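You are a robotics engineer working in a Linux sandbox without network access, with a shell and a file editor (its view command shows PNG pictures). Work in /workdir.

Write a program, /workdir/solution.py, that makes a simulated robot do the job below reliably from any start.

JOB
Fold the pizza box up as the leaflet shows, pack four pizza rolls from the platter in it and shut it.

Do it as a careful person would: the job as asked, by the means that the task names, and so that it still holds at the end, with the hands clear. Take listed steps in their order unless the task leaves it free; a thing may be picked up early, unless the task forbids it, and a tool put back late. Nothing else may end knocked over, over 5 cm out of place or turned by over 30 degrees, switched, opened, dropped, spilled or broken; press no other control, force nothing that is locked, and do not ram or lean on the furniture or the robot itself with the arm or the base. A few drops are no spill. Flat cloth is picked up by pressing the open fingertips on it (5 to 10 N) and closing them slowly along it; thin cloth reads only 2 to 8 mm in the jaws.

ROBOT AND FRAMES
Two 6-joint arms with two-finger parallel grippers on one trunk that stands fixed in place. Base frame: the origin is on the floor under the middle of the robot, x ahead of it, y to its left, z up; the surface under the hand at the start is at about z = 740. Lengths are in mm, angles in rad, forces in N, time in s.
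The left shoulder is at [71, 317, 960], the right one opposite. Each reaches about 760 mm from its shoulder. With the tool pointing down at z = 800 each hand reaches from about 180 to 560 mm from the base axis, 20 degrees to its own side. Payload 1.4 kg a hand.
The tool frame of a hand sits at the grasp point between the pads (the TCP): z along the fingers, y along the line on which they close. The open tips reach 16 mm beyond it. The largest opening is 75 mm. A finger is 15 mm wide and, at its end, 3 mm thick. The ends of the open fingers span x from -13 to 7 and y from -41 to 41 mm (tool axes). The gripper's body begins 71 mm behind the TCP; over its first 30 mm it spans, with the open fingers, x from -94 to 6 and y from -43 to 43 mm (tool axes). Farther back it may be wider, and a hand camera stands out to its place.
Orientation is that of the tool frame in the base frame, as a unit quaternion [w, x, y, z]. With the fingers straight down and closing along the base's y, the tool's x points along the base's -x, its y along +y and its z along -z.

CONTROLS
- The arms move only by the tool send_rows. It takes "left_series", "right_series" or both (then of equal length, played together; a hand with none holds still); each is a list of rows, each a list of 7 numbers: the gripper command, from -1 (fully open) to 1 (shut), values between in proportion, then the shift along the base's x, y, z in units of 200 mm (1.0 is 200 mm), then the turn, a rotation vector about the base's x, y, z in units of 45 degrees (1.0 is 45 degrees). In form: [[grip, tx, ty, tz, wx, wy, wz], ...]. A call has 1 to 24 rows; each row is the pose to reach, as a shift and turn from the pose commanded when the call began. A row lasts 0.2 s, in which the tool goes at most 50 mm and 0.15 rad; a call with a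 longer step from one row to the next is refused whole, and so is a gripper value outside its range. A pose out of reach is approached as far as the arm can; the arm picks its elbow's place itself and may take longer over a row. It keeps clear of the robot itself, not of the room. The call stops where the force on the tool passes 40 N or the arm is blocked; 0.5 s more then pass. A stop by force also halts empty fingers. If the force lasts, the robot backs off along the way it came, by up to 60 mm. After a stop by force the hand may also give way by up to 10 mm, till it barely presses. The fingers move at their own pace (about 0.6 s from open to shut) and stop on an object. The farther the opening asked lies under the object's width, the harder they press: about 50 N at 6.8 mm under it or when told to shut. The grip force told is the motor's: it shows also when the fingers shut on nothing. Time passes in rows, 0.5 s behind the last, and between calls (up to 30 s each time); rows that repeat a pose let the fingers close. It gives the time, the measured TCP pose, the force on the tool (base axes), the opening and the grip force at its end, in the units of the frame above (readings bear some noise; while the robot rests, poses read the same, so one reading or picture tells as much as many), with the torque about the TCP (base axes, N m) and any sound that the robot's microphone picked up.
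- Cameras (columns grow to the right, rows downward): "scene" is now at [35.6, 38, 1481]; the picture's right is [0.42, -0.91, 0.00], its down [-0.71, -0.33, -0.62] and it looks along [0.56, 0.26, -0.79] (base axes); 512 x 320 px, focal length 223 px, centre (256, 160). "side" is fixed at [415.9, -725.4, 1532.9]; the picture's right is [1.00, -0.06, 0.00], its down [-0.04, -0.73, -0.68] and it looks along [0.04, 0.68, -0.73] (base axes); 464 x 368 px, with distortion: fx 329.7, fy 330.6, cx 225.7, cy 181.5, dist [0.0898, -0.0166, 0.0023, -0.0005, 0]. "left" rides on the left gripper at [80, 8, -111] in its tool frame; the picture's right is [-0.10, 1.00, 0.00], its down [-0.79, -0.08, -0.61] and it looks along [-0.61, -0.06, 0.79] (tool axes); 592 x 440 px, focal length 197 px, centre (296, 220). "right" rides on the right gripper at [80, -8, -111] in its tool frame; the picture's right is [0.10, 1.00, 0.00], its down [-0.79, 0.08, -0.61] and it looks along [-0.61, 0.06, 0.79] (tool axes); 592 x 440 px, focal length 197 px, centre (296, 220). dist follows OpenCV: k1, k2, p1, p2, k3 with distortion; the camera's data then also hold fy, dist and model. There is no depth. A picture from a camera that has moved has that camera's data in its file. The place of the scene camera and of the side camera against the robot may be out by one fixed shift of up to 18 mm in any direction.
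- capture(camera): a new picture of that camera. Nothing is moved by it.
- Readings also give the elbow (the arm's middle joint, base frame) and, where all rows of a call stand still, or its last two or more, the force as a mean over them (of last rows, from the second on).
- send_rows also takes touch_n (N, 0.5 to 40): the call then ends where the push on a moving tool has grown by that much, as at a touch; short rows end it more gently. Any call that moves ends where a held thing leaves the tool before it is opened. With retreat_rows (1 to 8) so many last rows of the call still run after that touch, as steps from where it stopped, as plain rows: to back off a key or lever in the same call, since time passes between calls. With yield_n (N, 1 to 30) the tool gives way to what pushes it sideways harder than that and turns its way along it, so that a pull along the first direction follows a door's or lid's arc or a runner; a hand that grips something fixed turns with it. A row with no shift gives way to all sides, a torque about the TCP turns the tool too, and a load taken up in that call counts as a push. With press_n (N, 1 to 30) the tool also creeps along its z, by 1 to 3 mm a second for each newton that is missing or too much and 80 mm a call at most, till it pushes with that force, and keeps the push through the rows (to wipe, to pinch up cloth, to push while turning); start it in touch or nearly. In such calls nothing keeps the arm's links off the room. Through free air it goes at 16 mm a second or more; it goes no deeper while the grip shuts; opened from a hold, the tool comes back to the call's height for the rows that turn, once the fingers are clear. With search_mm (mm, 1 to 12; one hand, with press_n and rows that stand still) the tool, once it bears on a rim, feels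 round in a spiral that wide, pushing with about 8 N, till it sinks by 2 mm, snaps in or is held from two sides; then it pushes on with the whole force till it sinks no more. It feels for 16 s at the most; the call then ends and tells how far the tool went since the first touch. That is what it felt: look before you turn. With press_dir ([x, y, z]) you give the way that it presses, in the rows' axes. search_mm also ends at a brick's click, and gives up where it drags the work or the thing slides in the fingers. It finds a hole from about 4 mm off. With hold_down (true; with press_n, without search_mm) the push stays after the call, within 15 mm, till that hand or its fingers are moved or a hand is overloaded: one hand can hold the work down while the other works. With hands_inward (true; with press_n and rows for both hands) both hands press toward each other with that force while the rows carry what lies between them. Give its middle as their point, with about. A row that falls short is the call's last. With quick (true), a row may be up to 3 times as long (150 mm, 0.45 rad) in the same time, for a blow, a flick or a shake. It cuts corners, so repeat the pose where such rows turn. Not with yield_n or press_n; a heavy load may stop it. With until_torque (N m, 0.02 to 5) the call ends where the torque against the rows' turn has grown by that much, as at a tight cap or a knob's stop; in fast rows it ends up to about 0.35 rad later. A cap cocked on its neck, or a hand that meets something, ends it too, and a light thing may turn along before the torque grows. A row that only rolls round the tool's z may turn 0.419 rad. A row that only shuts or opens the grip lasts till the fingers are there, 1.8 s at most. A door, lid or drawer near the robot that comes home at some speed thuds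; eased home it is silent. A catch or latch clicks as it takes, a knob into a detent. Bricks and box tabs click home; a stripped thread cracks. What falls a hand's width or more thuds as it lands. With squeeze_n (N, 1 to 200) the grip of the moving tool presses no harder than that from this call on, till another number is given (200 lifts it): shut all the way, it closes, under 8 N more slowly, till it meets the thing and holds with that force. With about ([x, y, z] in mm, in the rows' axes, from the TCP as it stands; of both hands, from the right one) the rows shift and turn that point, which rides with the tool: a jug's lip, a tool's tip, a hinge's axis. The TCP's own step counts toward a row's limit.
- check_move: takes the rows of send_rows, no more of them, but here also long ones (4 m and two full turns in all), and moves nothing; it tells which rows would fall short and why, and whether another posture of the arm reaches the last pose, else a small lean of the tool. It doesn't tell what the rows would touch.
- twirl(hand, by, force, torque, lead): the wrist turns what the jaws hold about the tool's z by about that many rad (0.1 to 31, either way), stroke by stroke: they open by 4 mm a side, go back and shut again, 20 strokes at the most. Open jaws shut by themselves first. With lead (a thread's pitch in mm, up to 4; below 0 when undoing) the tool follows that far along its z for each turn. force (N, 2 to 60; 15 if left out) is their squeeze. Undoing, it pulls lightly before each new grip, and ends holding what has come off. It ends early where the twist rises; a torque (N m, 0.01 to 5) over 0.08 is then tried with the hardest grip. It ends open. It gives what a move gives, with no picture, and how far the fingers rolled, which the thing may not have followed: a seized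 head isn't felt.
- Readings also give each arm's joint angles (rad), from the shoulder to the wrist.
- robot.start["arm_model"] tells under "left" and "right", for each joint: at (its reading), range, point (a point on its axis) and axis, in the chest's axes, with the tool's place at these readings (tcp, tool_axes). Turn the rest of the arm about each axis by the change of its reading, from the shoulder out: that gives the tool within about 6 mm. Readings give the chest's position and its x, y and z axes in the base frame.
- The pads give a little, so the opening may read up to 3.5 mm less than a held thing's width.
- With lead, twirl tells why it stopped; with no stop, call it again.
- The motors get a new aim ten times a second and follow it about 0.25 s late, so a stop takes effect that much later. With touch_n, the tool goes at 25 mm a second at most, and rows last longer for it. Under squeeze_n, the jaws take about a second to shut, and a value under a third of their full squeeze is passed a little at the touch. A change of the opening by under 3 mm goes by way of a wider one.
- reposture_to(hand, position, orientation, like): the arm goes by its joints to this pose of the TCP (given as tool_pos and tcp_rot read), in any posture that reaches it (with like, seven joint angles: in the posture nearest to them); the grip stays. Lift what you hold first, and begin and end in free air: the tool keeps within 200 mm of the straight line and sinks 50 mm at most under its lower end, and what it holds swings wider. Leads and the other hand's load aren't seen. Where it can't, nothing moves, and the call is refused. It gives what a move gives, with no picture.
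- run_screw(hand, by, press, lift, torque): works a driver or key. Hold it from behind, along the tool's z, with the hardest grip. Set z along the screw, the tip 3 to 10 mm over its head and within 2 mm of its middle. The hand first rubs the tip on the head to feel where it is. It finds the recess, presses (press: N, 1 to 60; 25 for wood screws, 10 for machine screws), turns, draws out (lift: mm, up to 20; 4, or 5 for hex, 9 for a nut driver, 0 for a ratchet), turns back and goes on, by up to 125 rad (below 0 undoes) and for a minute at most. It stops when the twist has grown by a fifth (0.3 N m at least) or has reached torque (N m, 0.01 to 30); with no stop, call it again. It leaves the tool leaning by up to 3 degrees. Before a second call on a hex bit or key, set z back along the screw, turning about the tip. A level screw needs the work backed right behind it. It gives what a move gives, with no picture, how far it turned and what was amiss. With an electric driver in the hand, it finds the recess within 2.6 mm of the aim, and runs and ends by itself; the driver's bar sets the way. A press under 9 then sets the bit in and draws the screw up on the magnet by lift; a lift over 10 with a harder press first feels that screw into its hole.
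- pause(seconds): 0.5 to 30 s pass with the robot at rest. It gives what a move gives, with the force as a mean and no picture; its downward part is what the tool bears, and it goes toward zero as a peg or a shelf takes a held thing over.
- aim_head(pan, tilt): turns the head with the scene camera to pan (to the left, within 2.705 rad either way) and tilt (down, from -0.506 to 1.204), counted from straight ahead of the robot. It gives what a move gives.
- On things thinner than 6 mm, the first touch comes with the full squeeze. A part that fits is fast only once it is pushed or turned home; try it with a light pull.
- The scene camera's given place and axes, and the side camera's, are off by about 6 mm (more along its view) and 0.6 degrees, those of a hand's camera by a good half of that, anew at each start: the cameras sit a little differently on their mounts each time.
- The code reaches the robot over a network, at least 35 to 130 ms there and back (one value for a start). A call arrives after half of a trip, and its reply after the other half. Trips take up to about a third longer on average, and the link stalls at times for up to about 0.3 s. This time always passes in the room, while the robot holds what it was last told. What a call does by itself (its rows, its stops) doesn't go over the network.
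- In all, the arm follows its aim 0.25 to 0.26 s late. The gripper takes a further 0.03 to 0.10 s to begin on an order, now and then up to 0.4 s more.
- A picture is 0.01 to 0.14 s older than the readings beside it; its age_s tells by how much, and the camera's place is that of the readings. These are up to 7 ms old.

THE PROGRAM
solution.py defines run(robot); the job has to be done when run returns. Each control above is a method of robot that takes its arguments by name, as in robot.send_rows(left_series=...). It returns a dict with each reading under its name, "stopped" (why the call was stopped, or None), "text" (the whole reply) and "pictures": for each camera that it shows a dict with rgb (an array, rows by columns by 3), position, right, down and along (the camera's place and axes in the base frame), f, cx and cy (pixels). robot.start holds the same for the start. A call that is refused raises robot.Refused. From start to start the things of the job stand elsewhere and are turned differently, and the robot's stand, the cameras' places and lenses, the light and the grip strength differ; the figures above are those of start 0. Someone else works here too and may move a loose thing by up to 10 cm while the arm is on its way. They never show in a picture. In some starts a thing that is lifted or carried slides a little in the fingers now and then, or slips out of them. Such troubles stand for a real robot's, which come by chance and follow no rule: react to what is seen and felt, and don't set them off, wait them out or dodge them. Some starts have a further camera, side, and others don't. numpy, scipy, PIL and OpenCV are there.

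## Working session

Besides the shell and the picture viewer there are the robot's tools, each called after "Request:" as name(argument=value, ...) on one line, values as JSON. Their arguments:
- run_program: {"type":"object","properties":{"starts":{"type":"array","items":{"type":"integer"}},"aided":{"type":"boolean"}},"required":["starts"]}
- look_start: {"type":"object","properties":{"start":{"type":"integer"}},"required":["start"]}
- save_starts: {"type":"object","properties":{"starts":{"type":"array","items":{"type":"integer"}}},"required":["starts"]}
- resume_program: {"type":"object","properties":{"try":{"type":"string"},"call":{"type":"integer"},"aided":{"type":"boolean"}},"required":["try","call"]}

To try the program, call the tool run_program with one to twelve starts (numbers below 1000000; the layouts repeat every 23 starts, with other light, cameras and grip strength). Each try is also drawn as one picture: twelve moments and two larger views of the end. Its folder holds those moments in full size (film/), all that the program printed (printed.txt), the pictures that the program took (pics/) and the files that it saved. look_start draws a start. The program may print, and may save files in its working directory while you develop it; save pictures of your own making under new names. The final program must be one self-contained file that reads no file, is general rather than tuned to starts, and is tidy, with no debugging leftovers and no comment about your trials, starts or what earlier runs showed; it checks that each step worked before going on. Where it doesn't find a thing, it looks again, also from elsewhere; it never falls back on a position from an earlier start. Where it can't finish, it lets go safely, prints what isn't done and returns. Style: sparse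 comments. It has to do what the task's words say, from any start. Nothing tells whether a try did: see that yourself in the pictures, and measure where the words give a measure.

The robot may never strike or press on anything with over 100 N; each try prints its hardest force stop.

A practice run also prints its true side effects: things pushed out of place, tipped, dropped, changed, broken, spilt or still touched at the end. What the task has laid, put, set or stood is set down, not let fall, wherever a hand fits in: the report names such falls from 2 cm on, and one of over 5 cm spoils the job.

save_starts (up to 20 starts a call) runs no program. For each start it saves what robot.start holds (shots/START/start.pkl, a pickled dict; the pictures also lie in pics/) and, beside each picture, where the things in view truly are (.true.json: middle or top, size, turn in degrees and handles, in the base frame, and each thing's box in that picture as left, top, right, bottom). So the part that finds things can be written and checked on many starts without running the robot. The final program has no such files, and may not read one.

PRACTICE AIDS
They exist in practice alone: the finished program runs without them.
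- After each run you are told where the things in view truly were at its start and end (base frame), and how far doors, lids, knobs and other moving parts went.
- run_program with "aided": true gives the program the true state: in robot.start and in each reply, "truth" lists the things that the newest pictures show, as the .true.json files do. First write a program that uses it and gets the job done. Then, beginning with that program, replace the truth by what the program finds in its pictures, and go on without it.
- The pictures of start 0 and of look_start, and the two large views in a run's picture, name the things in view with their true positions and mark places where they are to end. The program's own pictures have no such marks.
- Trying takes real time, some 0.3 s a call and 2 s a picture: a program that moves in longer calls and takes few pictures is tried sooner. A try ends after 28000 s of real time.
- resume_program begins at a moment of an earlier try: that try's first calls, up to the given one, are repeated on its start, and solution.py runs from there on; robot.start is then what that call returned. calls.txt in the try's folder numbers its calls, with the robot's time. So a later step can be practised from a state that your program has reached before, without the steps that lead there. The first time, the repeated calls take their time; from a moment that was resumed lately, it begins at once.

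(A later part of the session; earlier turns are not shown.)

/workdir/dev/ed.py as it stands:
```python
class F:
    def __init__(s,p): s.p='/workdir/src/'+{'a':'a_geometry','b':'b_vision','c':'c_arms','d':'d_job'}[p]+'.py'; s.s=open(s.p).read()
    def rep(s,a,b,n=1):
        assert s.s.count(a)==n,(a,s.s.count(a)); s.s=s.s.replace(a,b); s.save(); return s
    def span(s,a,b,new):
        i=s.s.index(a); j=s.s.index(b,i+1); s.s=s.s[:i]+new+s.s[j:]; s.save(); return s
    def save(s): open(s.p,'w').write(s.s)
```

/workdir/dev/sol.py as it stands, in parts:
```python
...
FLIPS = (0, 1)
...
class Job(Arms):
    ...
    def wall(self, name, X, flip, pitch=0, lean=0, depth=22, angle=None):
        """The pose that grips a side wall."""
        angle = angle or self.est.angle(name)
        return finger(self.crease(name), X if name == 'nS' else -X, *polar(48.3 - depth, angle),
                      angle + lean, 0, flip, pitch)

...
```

```bash
cd /workdir; cat > tmp/e2.py <<'E'
import sys; sys.path.insert(0,'dev')
from ed import F
d=F('d')
d.rep("abs(pitch) / 150 + phi / 150 - turn / 40","abs(pitch) / 150 + phi / 45 - turn / 40")
d.rep("""            M = self.wall('nS', *option, depth=26)
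            return""","""            M = self.wall(*option, depth=26)
            return""")
d.rep("M = self.wall('nS', *option, depth=26)","M = self.wall(*option, depth=26)")
d.rep("options = product((86, 74, 62), (0, 25, -25), FLIPS, (0, -15, 15, -30, -40))","""options = product((86, 74, 62), ('nS', 'fS'), (0, 25, -25), FLIPS, (0, -15, 15, -30, -40))""")
d.rep("""RIGHT, 30, options, poses, lambda top, X, flip, pitch: abs(X) / 200 + abs(pitch) / 200 - top / 24,
""","""RIGHT, 30, options, poses,
            lambda top, name, X, flip, pitch: (abs(X) + abs(pitch)) / 200 - top / 24,
""")
E
python3 tmp/e2.py && dev/mk && (OMP_NUM_THREADS=1 python3 dev/dry.py -v 1 10 > tmp/d1.txt & OMP_NUM_THREADS=1 python3 dev/dry.py -v 7 8 > tmp/d2.txt; wait); cat tmp/d1.txt tmp/d2.txt | grep -v "viewpoint\|carry\|ear\|press_tabs" | cut -c1-150 | tr -s ' ' | tr '\n' ';' | sed 's/;layout/\n\nlayout/g'
```

```text
layout 1 [354. -84.] 1 edge 210 rolls 4; pinch r (0, 1) 0.93; crimp r (0, 1, -20, 84, 142) 0.99; shift r (1, 'fS', -40, 1, 0, 0) 0.99; shift [ 391. -160.] 0; pinch r (0, 0) 0.98; crimp r (45, 0, -40, 84, 138) 0.56; shift r (1, 'nS', -40, 0, 0, 0) 0.99; shift [ 385. -190.] 0; roll_front l (0, -20) 0.89; roll_front r (-66, 0, -15) 0.98; pinch r (-10, 0) 0.98; crimp r (-10, 1, 0, 84, 144) 0.94; pinch r (0, 1) 0.98; crimp r (0, 1, -20, 55, 105) 0.99; pinch r (-10, 1) 0.97; crimp r (-10, 1, -20, 84, 128) 0.99; squeeze r (-10, 1) 0.99; squeeze nW; shift r (1, 'nS', -40, 0, 0, 0) 0.96; shift [ 360. -160.] 0; back_wall r (74, 'fS', 0, 0, -15) 0.51; swing_lid r (1, -15) 0.92; swing_lid l (0, 0) 0.42;All done.; calls 307 rows 1615 cpu 21

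layout 10 [ 496. -164.] 9 edge 348 rolls 4; pinch r (0, 1) 0.47; crimp r (0, 1, 20, 55, 112) 0.95; shift r (1, 'nS', -40, 0, 0, 0) 0.94; shift [ 403. -190.] 0; pinch r (0, 1) 0.96; crimp r (0, 0, 20, 84, 138) 0.91; shift r (1, 'nS', -40, 0, 0, 0) 0.95; shift [ 427. -190.] 0; squeeze r (0, 1) 0.89; squeeze nS; shift r (1, 'nS', -40, 1, 0, 0) 1.0; shift [ 403. -190.] 0; roll_front l (0, -30) 0.98; roll_front r (-50, 1, 15) 0.95; pinch r (-10, 0) 0.98; crimp r (-10, 1, 0, 84, 144) 0.94; pinch r (0, 1) 0.98; crimp r (0, 1, -20, 55, 105) 0.86; shift r (1, 'nS', -40, 0, 0, 0) 0.98; shift [ 439. -190.] 0; pinch r (-10, 1) 0.96; crimp r (-10, 1, 0, 55, 112) 0.98; squeeze r (20, 0) 0.67; squeeze nW; shift r (1, 'nS', -40, 0, 0, 0) 0.99; shift [ 420. -100.] 0; back_wall r (74, 'nS', 0, 0, 15) 0.99; swing_lid r (1, -15) 0.98; swing_lid l (0, 0) 0.4;All done.; calls 327 rows 1820 cpu 26

layout 7 [ 534. -105.] -7 edge 290 rolls 4; pinch r (-45, 1) 0.1; crimp r (0, 0, -40, 55, 112) 0.94; shift r (1, 'nS', -40, 0, 0, 0) 0.99; shift [ 391. -190.] 0; pinch r (0, 1) 0.97; crimp r (0, 0, 0, 84, 146) 0.94; squeeze r (0, 1) 0.96; squeeze nS; roll_front l (0, -30) 0.98; roll_front r (-50, 1, 15) 0.95; pinch r (-10, 0) 0.98; crimp r (-10, 1, 0, 84, 144) 0.94; pinch r (0, 1) 0.98; crimp r (0, 1, -20, 55, 105) 0.95; pinch r (-10, 1) 0.97; crimp r (-10, 0, 20, 84, 128) 0.95; squeeze r (-10, 1) 0.95; squeeze nW; shift r (1, 'nS', -40, 0, 0, 0) 0.96; shift [ 362. -158.] 0; back_wall r (74, 'fS', 0, 0, -15) 0.5; swing_lid r (1, -15) 0.95; swing_lid l (0, 0) 0.42;All done.; calls 309 rows 1805 cpu 17

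layout 8 [ 403. -276.] 38 edge 218 rolls 4; pinch r (0, 1) 0.99; crimp r (-45, 1, -20, 70, 138) 0.61; pinch r (0, 0) 0.98; crimp r (0, 0, -20, 84, 146) 0.99; shift r (1, 'nS', -40, 1, 0, 0) 0.99; shift [ 385. -190.] 0; roll_front l (0, -20) 0.89; roll_front r (-66, 0, -15) 0.98; pinch r (-10, 0) 0.98; crimp r (-10, 1, 0, 84, 144) 0.94; pinch r (0, 1) 0.98; crimp r (0, 1, -20, 55, 105) 0.99; pinch r (-10, 1) 0.97; crimp r (-10, 1, -20, 84, 128) 0.99; squeeze r (-10, 1) 0.99; squeeze nW; shift r (1, 'nS', -40, 0, 0, 0) 0.96; shift [ 360. -160.] 0; back_wall r (74, 'fS', 0, 0, -15) 0.51; swing_lid r (1, -15) 0.92; swing_lid l (0, 0) 0.42;All done.; calls 299 rows 1590 cpu 12;
```

```bash
cd /workdir; dev/cfg troubles=3
```

```text
(no output)
```

Request:
run_program(starts=[47,51,53,54,56,59,61,65], aided=true)

```text
start 47: the program ran to its end; ended at 915 s after 559 calls; force stops 0; side effects: none; picture: runs/074_start47/film.png
truly, at the start (base frame, mm): pizza box middle [354.0, -84.0, 741.0], turned -179.0 degrees; pizza roll middle [319.0, 268.0, 754.0], turned 167.0 degrees; pizza box inside top [354.0, -86.0, 743.0], turned -179.0 degrees; pizza roll middle [405.0, 278.0, 754.0], turned -113.0 degrees; pizza roll middle [331.0, 175.0, 754.0], turned 7.0 degrees; pizza roll middle [416.0, 185.0, 754.0], turned 87.0 degrees; platter middle [368.0, 226.0, 745.0], turned 7.0 degrees; pizza box right side middle [238.0, -86.0, 741.0], turned to 0.0 degrees (shut 90.0, open 0.0); pizza box right front ear middle [237.0, 37.0, 741.0], turned to -0.0 degrees (shut 90.0, open 0.0); pizza box front wall middle [352.0, 37.0, 741.0], turned to -0.0 degrees (shut 90.0, open 0.0); pizza box wall top middle [352.0, 64.0, 741.0], turned to -0.0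 degrees (shut 90.0, open 0.0); pizza box inner wall middle [352.0, 91.0, 741.0], turned to 0.0 degrees (shut 90.0, open 0.0); pizza box right back ear middle [240.0, -206.0, 741.0], turned to 0.0 degrees (shut 90.0, open 0.0); pizza box back wall middle [355.0, -205.0, 741.0], turned to -0.0 degrees (shut 90.0, open 0.0); pizza box left side middle [469.0, -83.0, 741.0], turned to 0.0 degrees (shut 90.0, open 0.0); pizza box left front ear middle [468.0, 40.0, 741.0], turned to -0.0 degrees (shut 90.0, open 0.0)
truly, at the end (base frame, mm): pizza box middle [390.0, -161.0, 741.0], turned 179.0 degrees; pizza roll middle [419.0, -189.0, 753.0], turned -69.0 degrees; pizza box inside top [390.0, -162.0, 743.0], turned 179.0 degrees; pizza roll middle [353.0, -193.0, 753.0], turned 56.0 degrees; pizza roll middle [422.0, -121.0, 753.0], turned 166.0 degrees; pizza roll middle [362.0, -130.0, 753.0], turned -98.0 degrees; pizza box right back ear middle [323.0, -252.0, 766.0], turned to 89.5 degrees (shut 90.0, open 0.0); pizza box back wall middle [388.0, -257.0, 766.0], turned to 89.5 degrees (shut 90.0, open 0.0); pizza box left back ear middle [453.0, -255.0, 766.0], turned to 89.5 degrees (shut 90.0, open 0.0)
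truly, parts that move: pizza box right side turns from 90 (shut) to 0 (open) degrees: 0 at the start, 0 to 134.9 on the way, 89.4 at the end; pizza box right front ear turns from 90 (shut) to 0 (open) degrees: -0 at the start, -0.9 to 161.7 on the way, 89.6 at the end; pizza box front wall turns from 90 (shut) to 0 (open) degrees: -0 at the start, -0.8 to 91.4 on the way, 89.5 at the end; pizza box wall top turns from 90 (shut) to 0 (open) degrees: -0 at the start, -0.1 to 98.6 on the way, 81.5 at the end; pizza box inner wall turns from 90 (shut) to 0 (open) degrees: 0 at the start, 0 to 108.8 on the way, 97.6 at the end; pizza box right back ear turns from 90 (shut) to 0 (open) degrees: 0 at the start, -0.9 to 161.6 on the way, 89.5 at the end; pizza box back wall turns from 90 (shut) to 0 (open) degrees: -0 at the start, -1 to 90.5 on the way, 89.5 at the end; pizza box left side turns from 90 (shut) to 0 (open) degrees: 0 at the start, 0 to 136.6 on the way, 89.4 at the end

start 51: the program ran to its end; ended at 854 s after 553 calls; force stops 0; side effects: pizza roll2 broken; picture: runs/074_start51/film.png
truly, at the start (base frame, mm): pizza box middle [442.0, -213.0, 741.0], turned 136.0 degrees; pizza roll middle [500.0, 132.0, 754.0], turned 73.0 degrees; pizza box inside top [441.0, -214.0, 743.0], turned 136.0 degrees; pizza roll middle [525.0, 214.0, 754.0], turned 153.0 degrees; pizza roll middle [410.0, 160.0, 754.0], turned -127.0 degrees; pizza roll middle [435.0, 242.0, 754.0], turned -47.0 degrees; pizza box right side middle [359.0, -132.0, 741.0], turned to 0.0 degrees (shut 90.0, open 0.0); pizza box right back ear middle [275.0, -219.0, 741.0], turned to 0.0 degrees (shut 90.0, open 0.0); pizza box right front ear middle [444.0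, -45.0, 741.0], turned to -0.0 degrees (shut 90.0, open 0.0); pizza box back wall middle [358.0, -299.0, 741.0], turned to -0.0 degrees (shut 90.0, open 0.0); pizza box right lid wing middle [199.0, -311.0, 741.0], turned to 0.0 degrees (shut 90.0, open 0.0); pizza box front wall middle [526.0, -126.0, 741.0], turned to -0.0 degrees (shut 90.0, open 0.0); pizza box wall top middle [545.0, -107.0, 741.0], turned to -0.0 degrees (shut 90.0, open 0.0); pizza box inner wall middle [564.0, -87.0, 741.0], turned to 0.0 degrees (shut 90.0, open 0.0); pizza box lid middle [277.0, -382.0, 741.0], turned to 0.0 degrees (shut 90.0, open 0.0); platter middle [467.0, 187.0, 745.0], turned 73.0 degrees
truly, at the end (base frame, mm): pizza box middle [365.0, -164.0, 741.0], turned -180.0 degrees; pizza roll middle [386.0, -185.0, 753.0], turned -175.0 degrees; pizza box inside top [365.0, -166.0, 743.0], turned -180.0 degrees; pizza roll middle [326.0, -197.0, 753.0], turned 42.0 degrees; pizza roll middle [396.0, -126.0, 753.0], turned 93.0 degrees; pizza roll middle [328.0, -126.0, 753.0], turned -42.0 degrees; pizza box right back ear middle [300.0, -258.0, 766.0], turned to 89.5 degrees (shut 90.0, open 0.0); pizza box back wall middle [365.0, -262.0, 766.0], turned to 87.5 degrees (shut 90.0, open 0.0); pizza box left back ear middle [430.0, -257.0, 766.0], turned to 89.7 degrees (shut 90.0, open 0.0)
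truly, parts that move: pizza box right side turns from 90 (shut) to 0 (open) degrees: 0 at the start, -0.1 to 143.3 on the way, 89.6 at the end; pizza box right back ear turns from 90 (shut) to 0 (open) degrees: 0 at the start, -16.3 to 161.7 on the way, 89.5 at the end; pizza box right front ear turns from 90 (shut) to 0 (open) degrees: -0 at the start, -15.6 to 161.2 on the way, 89.6 at the end; pizza box back wall turns from 90 (shut) to 0 (open) degrees: -0 at the start, -0.9 to 87.5 on the way, 87.5 at the end; pizza box right lid wing turns from 90 (shut) to 0 (open) degrees: 0 at the start, 0 to 154.7 on the way, 91.5 at the end; pizza box front wall turns from 90 (shut) to 0 (open) degrees: -0 at the start, -2.8 to 90.8 on the way, 89.5 at the end; pizza box wall top turns from 90 (shut) to 0 (open) degrees: -0 at the start, -0.1 to 98 on the way, 80.2 at the end; pizza box inner wall turns from 90 (shut) to 0 (open) degrees: 0 at the start, 0 to 108.6 on the way, 98.9 at the end

start 53: the program ran to its end; ended at 876 s after 532 calls; force stops 0; side effects: none; picture: runs/074_start53/film.png
truly, at the start (base frame, mm): pizza box middle [534.0, -105.0, 741.0], turned 173.0 degrees; pizza roll middle [468.0, 192.0, 754.0], turned -20.0 degrees; pizza box inside top [533.0, -107.0, 743.0], turned 173.0 degrees; pizza roll middle [561.0, 176.0, 754.0], turned 140.0 degrees; pizza roll middle [575.0, 261.0, 754.0], turned 60.0 degrees; pizza roll middle [482.0, 276.0, 754.0], turned -100.0 degrees; platter middle [521.0, 226.0, 745.0], turned -100.0 degrees; pizza box right side middle [419.0, -91.0, 741.0], turned to 0.0 degrees (shut 90.0, open 0.0); pizza box right front ear middle [434.0, 31.0, 741.0], turned to -0.0 degrees (shut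 90.0, open 0.0); pizza box right back ear middle [404.0, -210.0, 741.0], turned to 0.0 degrees (shut 90.0, open 0.0); pizza box inner wall middle [556.0, 68.0, 741.0], turned to 0.0 degrees (shut 90.0, open 0.0); pizza box wall top middle [552.0, 42.0, 741.0], turned to -0.0 degrees (shut 90.0, open 0.0); pizza box front wall middle [549.0, 14.0, 741.0], turned to -0.0 degrees (shut 90.0, open 0.0); pizza box back wall middle [519.0, -225.0, 741.0], turned to -0.0 degrees (shut 90.0, open 0.0); pizza box right lid wing middle [399.0, -330.0, 741.0], turned to 0.0 degrees (shut 90.0, open 0.0); pizza box left front ear middle [664.0, 2.0, 741.0], turned to -0.0 degrees (shut 90.0, open 0.0)
truly, at the end (base frame, mm): pizza box middle [387.0, -153.0, 741.0], turned -179.0 degrees; pizza roll middle [417.0, -186.0, 753.0], turned 97.0 degrees; pizza box inside top [387.0, -154.0, 743.0], turned -179.0 degrees; pizza roll middle [348.0, -180.0, 753.0], turned -35.0 degrees; pizza roll middle [418.0, -123.0, 753.0], turned -98.0 degrees; pizza roll middle [357.0, -117.0, 753.0], turned 106.0 degrees; pizza box right back ear middle [323.0, -247.0, 766.0], turned to 89.7 degrees (shut 90.0, open 0.0); pizza box back wall middle [387.0, -250.0, 766.0], turned to 87.5 degrees (shut 90.0, open 0.0)
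truly, parts that move: pizza box right side turns from 90 (shut) to 0 (open) degrees: 0 at the start, 0 to 139.1 on the way, 89.6 at the end; pizza box right front ear turns from 90 (shut) to 0 (open) degrees: -0 at the start, -9.5 to 161.8 on the way, 89.6 at the end; pizza box right back ear turns from 90 (shut) to 0 (open) degrees: 0 at the start, -9.5 to 161.6 on the way, 89.7 at the end; pizza box inner wall turns from 90 (shut) to 0 (open) degrees: 0 at the start, -0.1 to 109.5 on the way, 97.8 at the end; pizza box wall top turns from 90 (shut) to 0 (open) degrees: -0 at the start, -0.1 to 97.6 on the way, 81.2 at the end; pizza box front wall turns from 90 (shut) to 0 (open) degrees: -0 at the start, -2.1 to 90.6 on the way, 89.5 at the end; pizza box back wall turns from 90 (shut) to 0 (open) degrees: -0 at the start, -0.6 to 87.5 on the way, 87.5 at the end; pizza box right lid wing turns from 90 (shut) to 0 (open) degrees: 0 at the start, 0 to 156.1 on the way, 92.4 at the end

start 54: the program ran to its end; ended at 752 s after 492 calls; force stops 2, the hardest at 40 N; side effects: pizza roll3 broken; picture: runs/074_start54/film.png
truly, at the start (base frame, mm): pizza box middle [403.0, -276.0, 741.0], turned -142.0 degrees; pizza roll middle [357.0, 193.0, 754.0], turned -39.0 degrees; pizza box inside top [404.0, -277.0, 743.0], turned -142.0 degrees; pizza roll middle [398.0, 268.0, 754.0], turned -119.0 degrees; pizza roll middle [481.0, 222.0, 754.0], turned 41.0 degrees; pizza roll middle [439.0, 147.0, 754.0], turned 121.0 degrees; pizza box front wall middle [329.0, -180.0, 741.0], turned to -0.0 degrees (shut 90.0, open 0.0); pizza box wall top middle [312.0, -158.0, 741.0], turned to -0.0 degrees (shut 90.0, open 0.0); pizza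 box inner wall middle [295.0, -137.0, 741.0], turned to 0.0 degrees (shut 90.0, open 0.0); pizza box left front ear middle [419.0, -108.0, 741.0], turned to -0.0 degrees (shut 90.0, open 0.0); pizza box left side middle [494.0, -205.0, 741.0], turned to 0.0 degrees (shut 90.0, open 0.0); pizza box right front ear middle [236.0, -249.0, 741.0], turned to -0.0 degrees (shut 90.0, open 0.0); pizza box right side middle [311.0, -346.0, 741.0], turned to 0.0 degrees (shut 90.0, open 0.0); pizza box back wall middle [476.0, -371.0, 741.0], turned to -0.0 degrees (shut 90.0, open 0.0); pizza box left back ear middle [567.0, -300.0, 741.0], turned to 0.0 degrees (shut 90.0, open 0.0); pizza box right back ear middle [385.0, -441.0, 741.0], turned to 0.0 degrees (shut 90.0, open 0.0)
truly, at the end (base frame, mm): pizza box middle [356.0, -160.0, 741.0], turned -179.0 degrees; pizza roll middle [392.0, -189.0, 753.0], turned 31.0 degrees; pizza box inside top [356.0, -162.0, 743.0], turned -179.0 degrees; pizza roll middle [322.0, -190.0, 753.0], turned -83.0 degrees; pizza roll middle [389.0, -123.0, 753.0], turned -19.0 degrees; pizza roll middle [317.0, -123.0, 753.0], turned -158.0 degrees; pizza box right back ear middle [292.0, -254.0, 766.0], turned to 89.5 degrees (shut 90.0, open 0.0); pizza box back wall middle [357.0, -257.0, 766.0], turned to 89.2 degrees (shut 90.0, open 0.0)
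truly, parts that move: pizza box front wall turns from 90 (shut) to 0 (open) degrees: -0 at the start, -2.6 to 90.7 on the way, 89.5 at the end; pizza box wall top turns from 90 (shut) to 0 (open) degrees: -0 at the start, -0.1 to 97.9 on the way, 80.1 at the end; pizza box inner wall turns from 90 (shut) to 0 (open) degrees: 0 at the start, 0 to 110.1 on the way, 98.9 at the end; pizza box left front ear turns from 90 (shut) to 0 (open) degrees: -0 at the start, -14.2 to 159.9 on the way, 89.6 at the end; pizza box left side turns from 90 (shut) to 0 (open) degrees: 0 at the start, 0 to 142.8 on the way, 89.4 at the end; pizza box right front ear turns from 90 (shut) to 0 (open) degrees: -0 at the start, -2.6 to 161 on the way, 89.6 at the end; pizza box right side turns from 90 (shut) to 0 (open) degrees: 0 at the start, 0 to 136.3 on the way, 89.4 at the end; pizza box back wall turns from 90 (shut) to 0 (open) degrees: -0 at the start, -0.7 to 90.5 on the way, 89.2 at the end

start 56: the program ran to its end; ended at 393 s after 196 calls; force stops 0; side effects: pizza box inner is still touched; picture: runs/074_start56/film.png
truly, at the start (base frame, mm): pizza box middle [496.0, -164.0, 741.0], turned -171.0 degrees; pizza roll middle [550.0, 125.0, 754.0], turned -42.0 degrees; pizza box inside top [496.0, -166.0, 743.0], turned -171.0 degrees; pizza roll middle [470.0, 157.0, 754.0], turned 38.0 degrees; pizza roll middle [584.0, 212.0, 754.0], turned 158.0 degrees; pizza roll middle [504.0, 244.0, 754.0], turned -122.0 degrees; pizza box right front ear middle [362.0, -62.0, 741.0], turned to -0.0 degrees (shut 90.0, open 0.0); pizza box right side middle [382.0, -183.0, 741.0], turned to 0.0 degrees (shut 90.0, open 0.0); platter middle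 [527.0, 185.0, 745.0], turned 158.0 degrees; pizza box front wall middle [477.0, -45.0, 741.0], turned to -0.0 degrees (shut 90.0, open 0.0); pizza box right back ear middle [401.0, -301.0, 741.0], turned to 0.0 degrees (shut 90.0, open 0.0); pizza box inner wall middle [468.0, 9.0, 741.0], turned to 0.0 degrees (shut 90.0, open 0.0); pizza box wall top middle [472.0, -18.0, 741.0], turned to -0.0 degrees (shut 90.0, open 0.0); pizza box back wall middle [515.0, -284.0, 741.0], turned to -0.0 degrees (shut 90.0, open 0.0); pizza box left front ear middle [591.0, -25.0, 741.0], turned to -0.0 degrees (shut 90.0, open 0.0); pizza box left side middle [610.0, -146.0, 741.0], turned to 0.0 degrees (shut 90.0, open 0.0)
truly, at the end (base frame, mm): pizza box middle [417.0, -191.0, 741.0], turned -179.0 degrees; pizza roll middle [550.0, 125.0, 754.0], turned -42.0 degrees; pizza box inside top [417.0, -193.0, 743.0], turned -179.0 degrees; pizza roll middle [470.0, 157.0, 754.0], turned 38.0 degrees; pizza roll middle [584.0, 212.0, 754.0], turned 158.0 degrees; pizza roll middle [504.0, 244.0, 754.0], turned -122.0 degrees; pizza box inner wall middle [415.0, -16.0, 741.0], turned to 0.0 degrees (shut 90.0, open 0.0); pizza box wall top middle [415.0, -43.0, 741.0], turned to -0.0 degrees (shut 90.0, open 0.0); pizza box front wall middle [415.0, -70.0, 741.0], turned to -0.0 degrees (shut 90.0, open 0.0); pizza box right front ear middle [350.0, -96.0, 769.0], turned to 85.3 degrees (shut 90.0, open 0.0); pizza box left front ear middle [513.0, -67.0, 765.0], turned to -8.3 degrees (shut 90.0, open 0.0); platter middle [527.0, 185.0, 745.0], turned 158.0 degrees; pizza box right side middle [323.0, -192.0, 765.0], turned to 83.0 degrees (shut 90.0, open 0.0); pizza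 box left side middle [511.0, -190.0, 766.0], turned to 85.7 degrees (shut 90.0, open 0.0); pizza box right lid wing middle [315.0, -432.0, 742.0], turned to 0.0 degrees (shut 90.0, open 0.0); pizza box lid flap middle [422.0, -538.0, 742.0], turned to 0.0 degrees (shut 90.0, open 0.0)
truly, parts that move: pizza box right front ear turns from 90 (shut) to 0 (open) degrees: -0 at the start, -11.6 to 161 on the way, 85.3 at the end; pizza box right side turns from 90 (shut) to 0 (open) degrees: 0 at the start, 0 to 140.1 on the way, 83 at the end; pizza box front wall turns from 90 (shut) to 0 (open) degrees: -0 at the start, -0 to 0.7 on the way, -0 at the end; pizza box right back ear turns from 90 (shut) to 0 (open) degrees: 0 at the start, -11.6 to 0.6 on the way, 0.6 at the end; pizza box inner wall turns from 90 (shut) to 0 (open) degrees: 0 at the start, -0.1 to 0.1 on the way, 0 at the end; pizza box wall top turns from 90 (shut) to 0 (open) degrees: -0 at the start, -0.1 to 0.1 on the way, -0 at the end; pizza box back wall turns from 90 (shut) to 0 (open) degrees: -0 at the start, -1 to 0.2 on the way, 0 at the end; pizza box left front ear turns from 90 (shut) to 0 (open) degrees: -0 at the start, -21 to 0.2 on the way, -8.3 at the end

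start 59: the program ran to its end; ended at 685 s after 478 calls; force stops 1, the hardest at 40 N; side effects: none; picture: runs/074_start59/film.png
truly, at the start (base frame, mm): pizza box middle [450.0, -240.0, 741.0], turned 159.0 degrees; pizza roll middle [552.0, 173.0, 754.0], turned -51.0 degrees; pizza box inside top [449.0, -242.0, 743.0], turned 159.0 degrees; pizza roll middle [626.0, 232.0, 754.0], turned 109.0 degrees; pizza roll middle [606.0, 106.0, 754.0], turned 29.0 degrees; pizza roll middle [680.0, 165.0, 754.0], turned -171.0 degrees; pizza box right front ear middle [385.0, -85.0, 741.0], turned to -0.0 degrees (shut 90.0, open 0.0); pizza box right side middle [341.0, -199.0, 741.0], turned to 0.0 degrees (shut 90.0, open 0.0); pizza box front wall middle [493.0, -127.0, 741.0], turned to -0.0 degrees (shut 90.0, open 0.0); pizza box wall top middle [502.0, -102.0, 741.0], turned to -0.0 degrees (shut 90.0, open 0.0); pizza box inner wall middle [512.0, -77.0, 741.0], turned to 0.0 degrees (shut 90.0, open 0.0); pizza box right back ear middle [299.0, -312.0, 741.0], turned to 0.0 degrees (shut 90.0, open 0.0); pizza box back wall middle [407.0, -353.0, 741.0], turned to -0.0 degrees (shut 90.0, open 0.0); platter middle [616.0, 169.0, 745.0], turned -51.0 degrees; pizza box left front ear middle [601.0, -167.0, 741.0], turned to -0.0 degrees (shut 90.0, open 0.0); pizza box left side middle [558.0, -281.0, 741.0], turned to 0.0 degrees (shut 90.0, open 0.0)
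truly, at the end (base frame, mm): pizza box middle [395.0, -201.0, 741.0], turned 177.0 degrees; pizza roll middle [552.0, 173.0, 754.0], turned -51.0 degrees; pizza box inside top [395.0, -203.0, 743.0], turned 177.0 degrees; pizza roll middle [626.0, 232.0, 754.0], turned 109.0 degrees; pizza roll middle [606.0, 106.0, 754.0], turned 29.0 degrees; pizza roll middle [680.0, 165.0, 754.0], turned -171.0 degrees; pizza box right side middle [300.0, -196.0, 765.0], turned to 80.4 degrees (shut 90.0, open 0.0); pizza box inner wall middle [402.0, -64.0, 781.0], turned to 43.9 degrees (shut 90.0, open 0.0); pizza box right back ear middle [321.0, -292.0, 770.0], turned to 86.1 degrees (shut 90.0, open 0.0); pizza box right front ear middle [333.0, -103.0, 770.0], turned to 88.0 degrees (shut 90.0, open 0.0); pizza box front wall middle [401.0, -81.0, 747.0], turned to 13.0 degrees (shut 90.0, open 0.0); pizza box left front ear middle [465.0, -110.0, 768.0], turned to 87.3 degrees (shut 90.0, open 0.0); pizza box wall top middle [403.0, -56.0, 756.0], turned to 54.4 degrees (shut 90.0, open 0.0); pizza box back wall middle [388.0, -321.0, 742.0], turned to 0.0 degrees (shut 90.0, open 0.0); pizza box left side middle [489.0, -206.0, 766.0], turned to 84.4 degrees (shut 90.0, open 0.0); pizza box left back ear middle [457.0, -300.0, 768.0], turned to 85.6 degrees (shut 90.0, open 0.0)
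truly, parts that move: pizza box right front ear turns from 90 (shut) to 0 (open) degrees: -0 at the start, -1.5 to 161.2 on the way, 88 at the end; pizza box right side turns from 90 (shut) to 0 (open) degrees: 0 at the start, 0 to 135.2 on the way, 80.4 at the end; pizza box front wall turns from 90 (shut) to 0 (open) degrees: -0 at the start, -1.4 to 91.3 on the way, 13 at the end; pizza box wall top turns from 90 (shut) to 0 (open) degrees: -0 at the start, -0.1 to 98.1 on the way, 54.4 at the end; pizza box inner wall turns from 90 (shut) to 0 (open) degrees: 0 at the start, 0 to 87.2 on the way, 43.9 at the end; pizza box right back ear turns from 90 (shut) to 0 (open) degrees: 0 at the start, -1.2 to 161.6 on the way, 86.1 at the end; pizza box back wall turns from 90 (shut) to 0 (open) degrees: -0 at the start, -2.2 to 7.1 on the way, 0 at the end; pizza box left front ear turns from 90 (shut) to 0 (open) degrees: -0 at the start, -13.1 to 159.6 on the way, 87.3 at the end

start 61: the program ran to its end; ended at 810 s after 500 calls; force stops 1, the hardest at 40 N; side effects: none; picture: runs/074_start61/film.png
truly, at the start (base frame, mm): pizza box middle [359.0, -200.0, 741.0], turned -159.0 degrees; pizza roll middle [415.0, 156.0, 754.0], turned -90.0 degrees; pizza box inside top [359.0, -202.0, 743.0], turned -159.0 degrees; pizza roll middle [385.0, 237.0, 754.0], turned -10.0 degrees; pizza roll middle [503.0, 188.0, 754.0], turned 110.0 degrees; pizza roll middle [473.0, 269.0, 754.0], turned -170.0 degrees; pizza box front wall middle [315.0, -88.0, 741.0], turned to -0.0 degrees (shut 90.0, open 0.0); pizza box wall top middle [305.0, -63.0, 741.0], turned to -0.0 degrees (shut 90.0, open 0.0); pizza box inner wall middle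 [295.0, -37.0, 741.0], turned to 0.0 degrees (shut 90.0, open 0.0); platter middle [444.0, 213.0, 745.0], turned 110.0 degrees; pizza box left front ear middle [422.0, -44.0, 741.0], turned to -0.0 degrees (shut 90.0, open 0.0); pizza box right front ear middle [207.0, -129.0, 741.0], turned to -0.0 degrees (shut 90.0, open 0.0); pizza box left side middle [467.0, -158.0, 741.0], turned to 0.0 degrees (shut 90.0, open 0.0); pizza box right side middle [251.0, -243.0, 741.0], turned to 0.0 degrees (shut 90.0, open 0.0); pizza box back wall middle [403.0, -313.0, 741.0], turned to -0.0 degrees (shut 90.0, open 0.0); pizza box left back ear middle [510.0, -270.0, 741.0], turned to 0.0 degrees (shut 90.0, open 0.0)
truly, at the end (base frame, mm): pizza box middle [378.0, -167.0, 741.0], turned 180.0 degrees; pizza roll middle [408.0, -198.0, 753.0], turned -136.0 degrees; pizza box inside top [378.0, -168.0, 743.0], turned 180.0 degrees; pizza roll middle [342.0, -199.0, 753.0], turned 65.0 degrees; pizza roll middle [407.0, -138.0, 753.0], turned -70.0 degrees; pizza roll middle [342.0, -136.0, 753.0], turned 144.0 degrees; pizza box right back ear middle [312.0, -259.0, 766.0], turned to 89.7 degrees (shut 90.0, open 0.0); pizza box back wall middle [377.0, -264.0, 766.0], turned to 87.5 degrees (shut 90.0, open 0.0); pizza box left back ear middle [442.0, -260.0, 766.0], turned to 89.7 degrees (shut 90.0, open 0.0)
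truly, parts that move: pizza box front wall turns from 90 (shut) to 0 (open) degrees: -0 at the start, -3.4 to 90.9 on the way, 89.5 at the end; pizza box wall top turns from 90 (shut) to 0 (open) degrees: -0 at the start, -0.1 to 97.3 on the way, 80.8 at the end; pizza box inner wall turns from 90 (shut) to 0 (open) degrees: 0 at the start, 0 to 108.8 on the way, 98.2 at the end; pizza box left front ear turns from 90 (shut) to 0 (open) degrees: -0 at the start, -5.3 to 155.4 on the way, 89.6 at the end; pizza box right front ear turns from 90 (shut) to 0 (open) degrees: -0 at the start, -1.7 to 160.9 on the way, 89.6 at the end; pizza box left side turns from 90 (shut) to 0 (open) degrees: 0 at the start, 0 to 138.1 on the way, 89.5 at the end; pizza box right side turns from 90 (shut) to 0 (open) degrees: 0 at the start, 0 to 135.5 on the way, 89.5 at the end; pizza box back wall turns from 90 (shut) to 0 (open) degrees: -0 at the start, -1.5 to 90.5 on the way, 87.5 at the end

start 65: the program ran to its end; ended at 384 s after 191 calls; force stops 1, the hardest at 40 N; side effects: pizza box inner is still touched; picture: runs/074_start65/film.png
truly, at the start (base frame, mm): pizza box middle [418.0, -198.0, 741.0], turned -147.0 degrees; pizza roll middle [524.0, 163.0, 754.0], turned 146.0 degrees; pizza box inside top [419.0, -200.0, 743.0], turned -147.0 degrees; pizza roll middle [453.0, 211.0, 754.0], turned -134.0 degrees; pizza roll middle [400.0, 132.0, 754.0], turned 26.0 degrees; pizza roll middle [472.0, 85.0, 754.0], turned -54.0 degrees; pizza box front wall middle [352.0, -97.0, 741.0], turned to -0.0 degrees (shut 90.0, open 0.0); pizza box wall top middle [338.0, -74.0, 741.0], turned to -0.0 degrees (shut 90.0, open 0.0); pizza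 box inner wall middle [323.0, -52.0, 741.0], turned to 0.0 degrees (shut 90.0, open 0.0); pizza box right front ear middle [255.0, -159.0, 741.0], turned to -0.0 degrees (shut 90.0, open 0.0); platter middle [462.0, 148.0, 745.0], turned 146.0 degrees; pizza box right side middle [321.0, -261.0, 741.0], turned to 0.0 degrees (shut 90.0, open 0.0); pizza box left front ear middle [448.0, -33.0, 741.0], turned to -0.0 degrees (shut 90.0, open 0.0); pizza box left side middle [515.0, -135.0, 741.0], turned to 0.0 degrees (shut 90.0, open 0.0); pizza box back wall middle [484.0, -300.0, 741.0], turned to -0.0 degrees (shut 90.0, open 0.0); pizza box right back ear middle [387.0, -362.0, 741.0], turned to 0.0 degrees (shut 90.0, open 0.0)
truly, at the end (base frame, mm): pizza box middle [362.0, -193.0, 742.0], turned 180.0 degrees; pizza roll middle [524.0, 163.0, 754.0], turned 146.0 degrees; pizza box inside top [362.0, -195.0, 743.0], turned 180.0 degrees; pizza roll middle [453.0, 211.0, 754.0], turned -134.0 degrees; pizza roll middle [400.0, 132.0, 754.0], turned 26.0 degrees; pizza roll middle [472.0, 85.0, 754.0], turned -54.0 degrees; pizza box inner wall middle [363.0, -18.0, 741.0], turned to 0.5 degrees (shut 90.0, open 0.0); pizza box wall top middle [363.0, -45.0, 742.0], turned to 0.4 degrees (shut 90.0, open 0.0); pizza box front wall middle [362.0, -73.0, 742.0], turned to -1.0 degrees (shut 90.0, open 0.0); pizza box left front ear middle [458.0, -72.0, 766.0], turned to -2.7 degrees (shut 90.0, open 0.0); pizza box right front ear middle [297.0, -98.0, 770.0], turned to 86.0 degrees (shut 90.0, open 0.0); platter middle [462.0, 148.0, 745.0], turned 146.0 degrees; pizza box left side middle [455.0, -194.0, 766.0], turned to 84.7 degrees (shut 90.0, open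 0.0); pizza box right side middle [267.0, -193.0, 766.0], turned to 82.6 degrees (shut 90.0, open 0.0); pizza box lid flap middle [360.0, -541.0, 741.0], turned to 0.0 degrees (shut 90.0, open 0.0); pizza box right lid wing middle [255.0, -432.0, 742.0], turned to 0.7 degrees (shut 90.0, open 0.0)
truly, parts that move: pizza box front wall turns from 90 (shut) to 0 (open) degrees: -0 at the start, -1.6 to 0.8 on the way, -1 at the end; pizza box wall top turns from 90 (shut) to 0 (open) degrees: -0 at the start, -0.1 to 0.4 on the way, 0.4 at the end; pizza box inner wall turns from 90 (shut) to 0 (open) degrees: 0 at the start, 0 to 1 on the way, 0.5 at the end; pizza box right front ear turns from 90 (shut) to 0 (open) degrees: -0 at the start, -10.2 to 161.1 on the way, 86 at the end; pizza box right side turns from 90 (shut) to 0 (open) degrees: 0 at the start, 0 to 139.4 on the way, 82.6 at the end; pizza box left front ear turns from 90 (shut) to 0 (open) degrees: -0 at the start, -15.4 to 0.3 on the way, -2.7 at the end; pizza box left side turns from 90 (shut) to 0 (open) degrees: 0 at the start, 0 to 143.3 on the way, 84.7 at the end; pizza box back wall turns from 90 (shut) to 0 (open) degrees: -0 at the start, -1 to 0.7 on the way, 0.3 at the end
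```

```bash
cd /workdir; for s in 47 56 65; do echo == $s; cut -c1-175 runs/074_start$s/out.txt | sed 's/box\[[^]]*\],[-0-9]*,[0-9]* //' | awk '/MARK (front|lid_edges|back_wall|pack)/{print substr($0,1,30);next} /carry/{print substr($0,1,22);next} {print}'; done
```

```text
== 47
MARK find 0 t0 
MARK sides 16 t31 
 28 t54 pinch fS 86  | fS=5
  look 8 r look:1080<pinch<fold [31, 20, 84, -13, 96, 164] n174 s0.91 hand[-4.8 -6.4 -0.3] box[-20.8  -8.9   1.4] fS:16/18 
 40 t71 pinch fS 85.2  | fS=18
 57 t104 crimp fS True | fS=81
 66 t123 shift  | fS=81
 79 t143 pinch nS 86  | fS=81 nS=3
 90 t159 pinch nS 85.2  | fS=80 nS=14
 103 t188 crimp nS True | fS=80 nS=79
MARK ears 103 t188 fS=80 nS=79
 112 t197 shift  | fS=80 nS=79
 138 t243 ear nFE  | fS=80 nFE=86 nS=80
 152 t266 ear fFE  | fFE=85 fS=81 nFE=86 nS=80
 165 t287 ear fBE  | fBE=86 fFE=85 fS=81 nFE=86
 178 t309 ear nBE  | fBE=86 fFE=85 nBE=87 nFE=86 nS=80
MARK front 180 t315 fBE=86 fFE
 234 t375 seat True | FW=90 IW=100 fBE=86 fFE=90 fS=89 nBE=87 nFE=90 nS=89 WT=79
 236 t377 roll_front  | FW=90 IW=100 fBE=86 fFE=90 fS=89 nBE=87 nFE=90 nS=89 WT=79
   > 252 399.2 press_tabs:1646<front r ['heard: click, click']
 253 t400 press_tabs -1 True | FW=90 IW=98 fBE=86 fFE=90 fS=89 nBE=87 nFE=90 nS=89 WT=81
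MARK lid_edges 254 t400 FW=90 
 266 t417 pinch fW 86  | fBE=86 fS=89 nBE=87 nS=89
 276 t430 pinch fW 85.2  | fBE=86 fS=89 nBE=87 nS=89
 290 t458 pinch fW 86.8  | fBE=86 fW=2 fS=89 nBE=86 nS=89
 301 t472 pinch fW 84.5  | fBE=86 fFE=90 fW=2 fS=89 nBE=86 nS=89
 311 t488 pinch fW 87.5  | fBE=86 fFE=90 fW=18 fS=89 nBE=86 nS=89
 329 t528 crimp fW True | fBE=86 fFE=90 fW=85 fS=89 nBE=86 nS=89
 341 t548 pinch FL 86  | IW=98 fBE=86 fW=85 fS=89 FL=20 nBE=86 nS=89
 356 t568 crimp FL True | IW=98 fBE=86 fW=85 fS=89 FL=54 nBE=86 nS=89
 368 t589 pinch nW 86  | fBE=86 fW=85 fS=89 FL=54 nBE=86 nFE=90 nW=6 nS=89
 379 t605 pinch nW 85.2  | fBE=86 fW=85 fS=89 FL=54 nBE=86 nFE=90 nW=19 nS=89
 392 t633 crimp nW True | fBE=86 fW=85 fS=89 FL=54 nBE=86 nFE=90 nW=75 nS=89
 403 t654 squeeze nW  | fBE=86 fW=85 fS=89 FL=54 nBE=86 nFE=90 nW=91 nS=89
MARK back_wall 403 t654 FW=90 
 413 t670 shift  | FW=90 IW=98 fBE=86 fS=89 nBE=86 nFE=90 nW=91 nS=89 WT=81
MARK pack 426 t700 BW=28 FW=90
 444 t732 carry  | BW=
 464 t765 carry  | BW=
 483 t798 carry  | BW=
 501 t829 carry  | BW=
MARK shut 506 t838 BW=28 FW=90 IW=98 fBE=88 fFE=90 fW=85 fS=89 FL=54 nBE=88 nFE=90 nW=91 nS=89 WT=81
 552 t895 swing_lid  | FW=90 IW=98 fFE=90 fW=88 fS=89 LID=93 FL=88 nFE=90 nW=91 WT=82
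 556 t906 lid_state {'BW': 89, 'LID': 92, 'FL': 87} | FW=90 IW=98 fFE=90 LID=93 FL=88 nBE=90 nFE=90 nW=91 nS=89 WT=82
MARK end 556 t906 BW=90 FW=90 IW=98 fBE=88 fFE=90 fW=88 fS=89 LID=93 FL=88 nBE=90 nFE=90 nW=91 nS=89 WT=82
All done.
END 559 914.8 BW=90 FW=90 IW=98 fBE=90 fFE=90 fW=88 fS=89 LID=93 FL=88 nBE=90 nFE=90 nW=91 nS=89 WT=82
== 56
MARK find 0 t0 
MARK sides 15 t30 
 26 t55 pinch nS 86  | nS=19
 38 t83 crimp nS True | nS=64
 48 t105 shift  | nS=64
 60 t130 pinch fS 86  | fS=11 nS=63
 72 t156 pinch fS 85.2  | fS=18 nS=63
 90 t195 crimp fS True | fBE=-9 fFE=-8 fS=86 nS=63
 98 t209 shift  | fBE=-9 fS=86 nS=64
  look 20 r look:1080<squeeze<fold [87, 160] n167 s0.93 hand[-0.4 -0.3 -0.4] box[-0.2 -0.4  0.1] nS:93/83 fBE:0/-9 fFE:-0/-8 
 108 t230 squeeze nS  | fBE=-9 fFE=-8 fS=86 nS=83
MARK ears 108 t230 fBE=-9 fFE=-8 fS=86 nS=83
  look 21 r look:1080<approach<shift [152] n165 s0.87 hand[-0.5  0.7  0.7] box[ 0.7 -0.4  0. ] nS:93/83 fBE:0/-9 
  look 22 r look:1080<shift<settle [148] n163 s0.85 hand[-0.3  0.2 -0.3] box[-0.4  1.8  0.6] nS:93/83 fBE:0/-9 
 117 t238 shift  | fBE=-9 fS=86 nS=83
  look 23 l survey:1110<ears [241] n259 s0.88 hand[-5.   4.  -4.4] box[ 0.4  0.2 -0. ] fFE:-0/-8 nS:92/83 
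 146 t287 ear nFE  | fFE=-8 fS=86 nFE=85 nS=83
While trying to turn the ears in: the place is out of reach.
   at 146 choose:980<approach:988<ear:1515<turn_in:1539<ears:1556<attempt:1887
 164 t319 shift  | fBE=-9 fS=86 nFE=85 nS=83
While trying to turn the ears in: the place is out of reach.
   at 170 choose:980<approach:988<ear:1515<turn_in:1539<ears:1556<attempt:1887
While trying to turn the ears in: the place is out of reach.
   at 183 choose:980<approach:988<ear:1515<turn_in:1539<ears:1556<attempt:1887
While trying to turn the ears in: the place is out of reach.
   at 196 choose:980<approach:988<ear:1515<turn_in:1539<ears:1556<attempt:1887
EXIT
END 196 392.6 fBE=-9 fFE=-8 fS=86 nFE=85 nS=83
== 65
MARK find 0 t0 
MARK sides 15 t30 
 28 t55 pinch nS 86  | nS=14
   > 33 62.4 exact:877<crimp<fold r ['stopped in row 1 (right hand): the force on the tool passed its limit at 40 N (the readings are from after the stop); the commanded pose 
 43 t86 crimp nS True | nS=63
 51 t99 shift  | nS=63
 63 t118 pinch fS 86  | fS=2 nS=63
 75 t143 pinch fS 85.2  | fS=15 nS=62
 92 t181 crimp fS True | fBE=-4 fFE=-3 fS=85 nS=62
 102 t203 squeeze nS  | fBE=-4 fFE=-3 fS=85 nS=82
MARK ears 102 t203 fBE=-4 fFE=-3 fS=85 nS=82
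 111 t212 shift  | fBE=-4 fS=85 nS=80
  look 21 l survey:1110<ears [63, 84, 156, 76, 186, 205] n225 s0.86 hand[-4.9 -5.7 -7. ] box[-34.1 -19.4  -1.9] nFE:8/0 
While trying to turn the ears in: the place is out of reach.
   at 125 choose:980<approach:988<ear:1515<turn_in:1539<ears:1556<attempt:1887
While trying to turn the ears in: the place is out of reach.
   at 145 choose:980<approach:988<ear:1515<turn_in:1539<ears:1556<attempt:1887
  look 31 l look:1080<approach<ears [54, 66, 126, 89, -11, 154, -77] n209 s0.67 hand[-2.   3.1  0.5] box[-14.1 -13.7   1.6]  
 175 t342 ear nFE  | fFE=-3 fS=85 nFE=86 nS=83
While trying to turn the ears in: the place is out of reach.
   at 175 choose:980<approach:988<ear:1515<turn_in:1539<ears:1556<attempt:1887
While trying to turn the ears in: the place is out of reach.
   at 191 choose:980<approach:988<ear:1515<turn_in:1539<ears:1556<attempt:1887
EXIT
END 191 384.0 fBE=-4 fFE=-3 fS=85 nFE=86 nS=83
```

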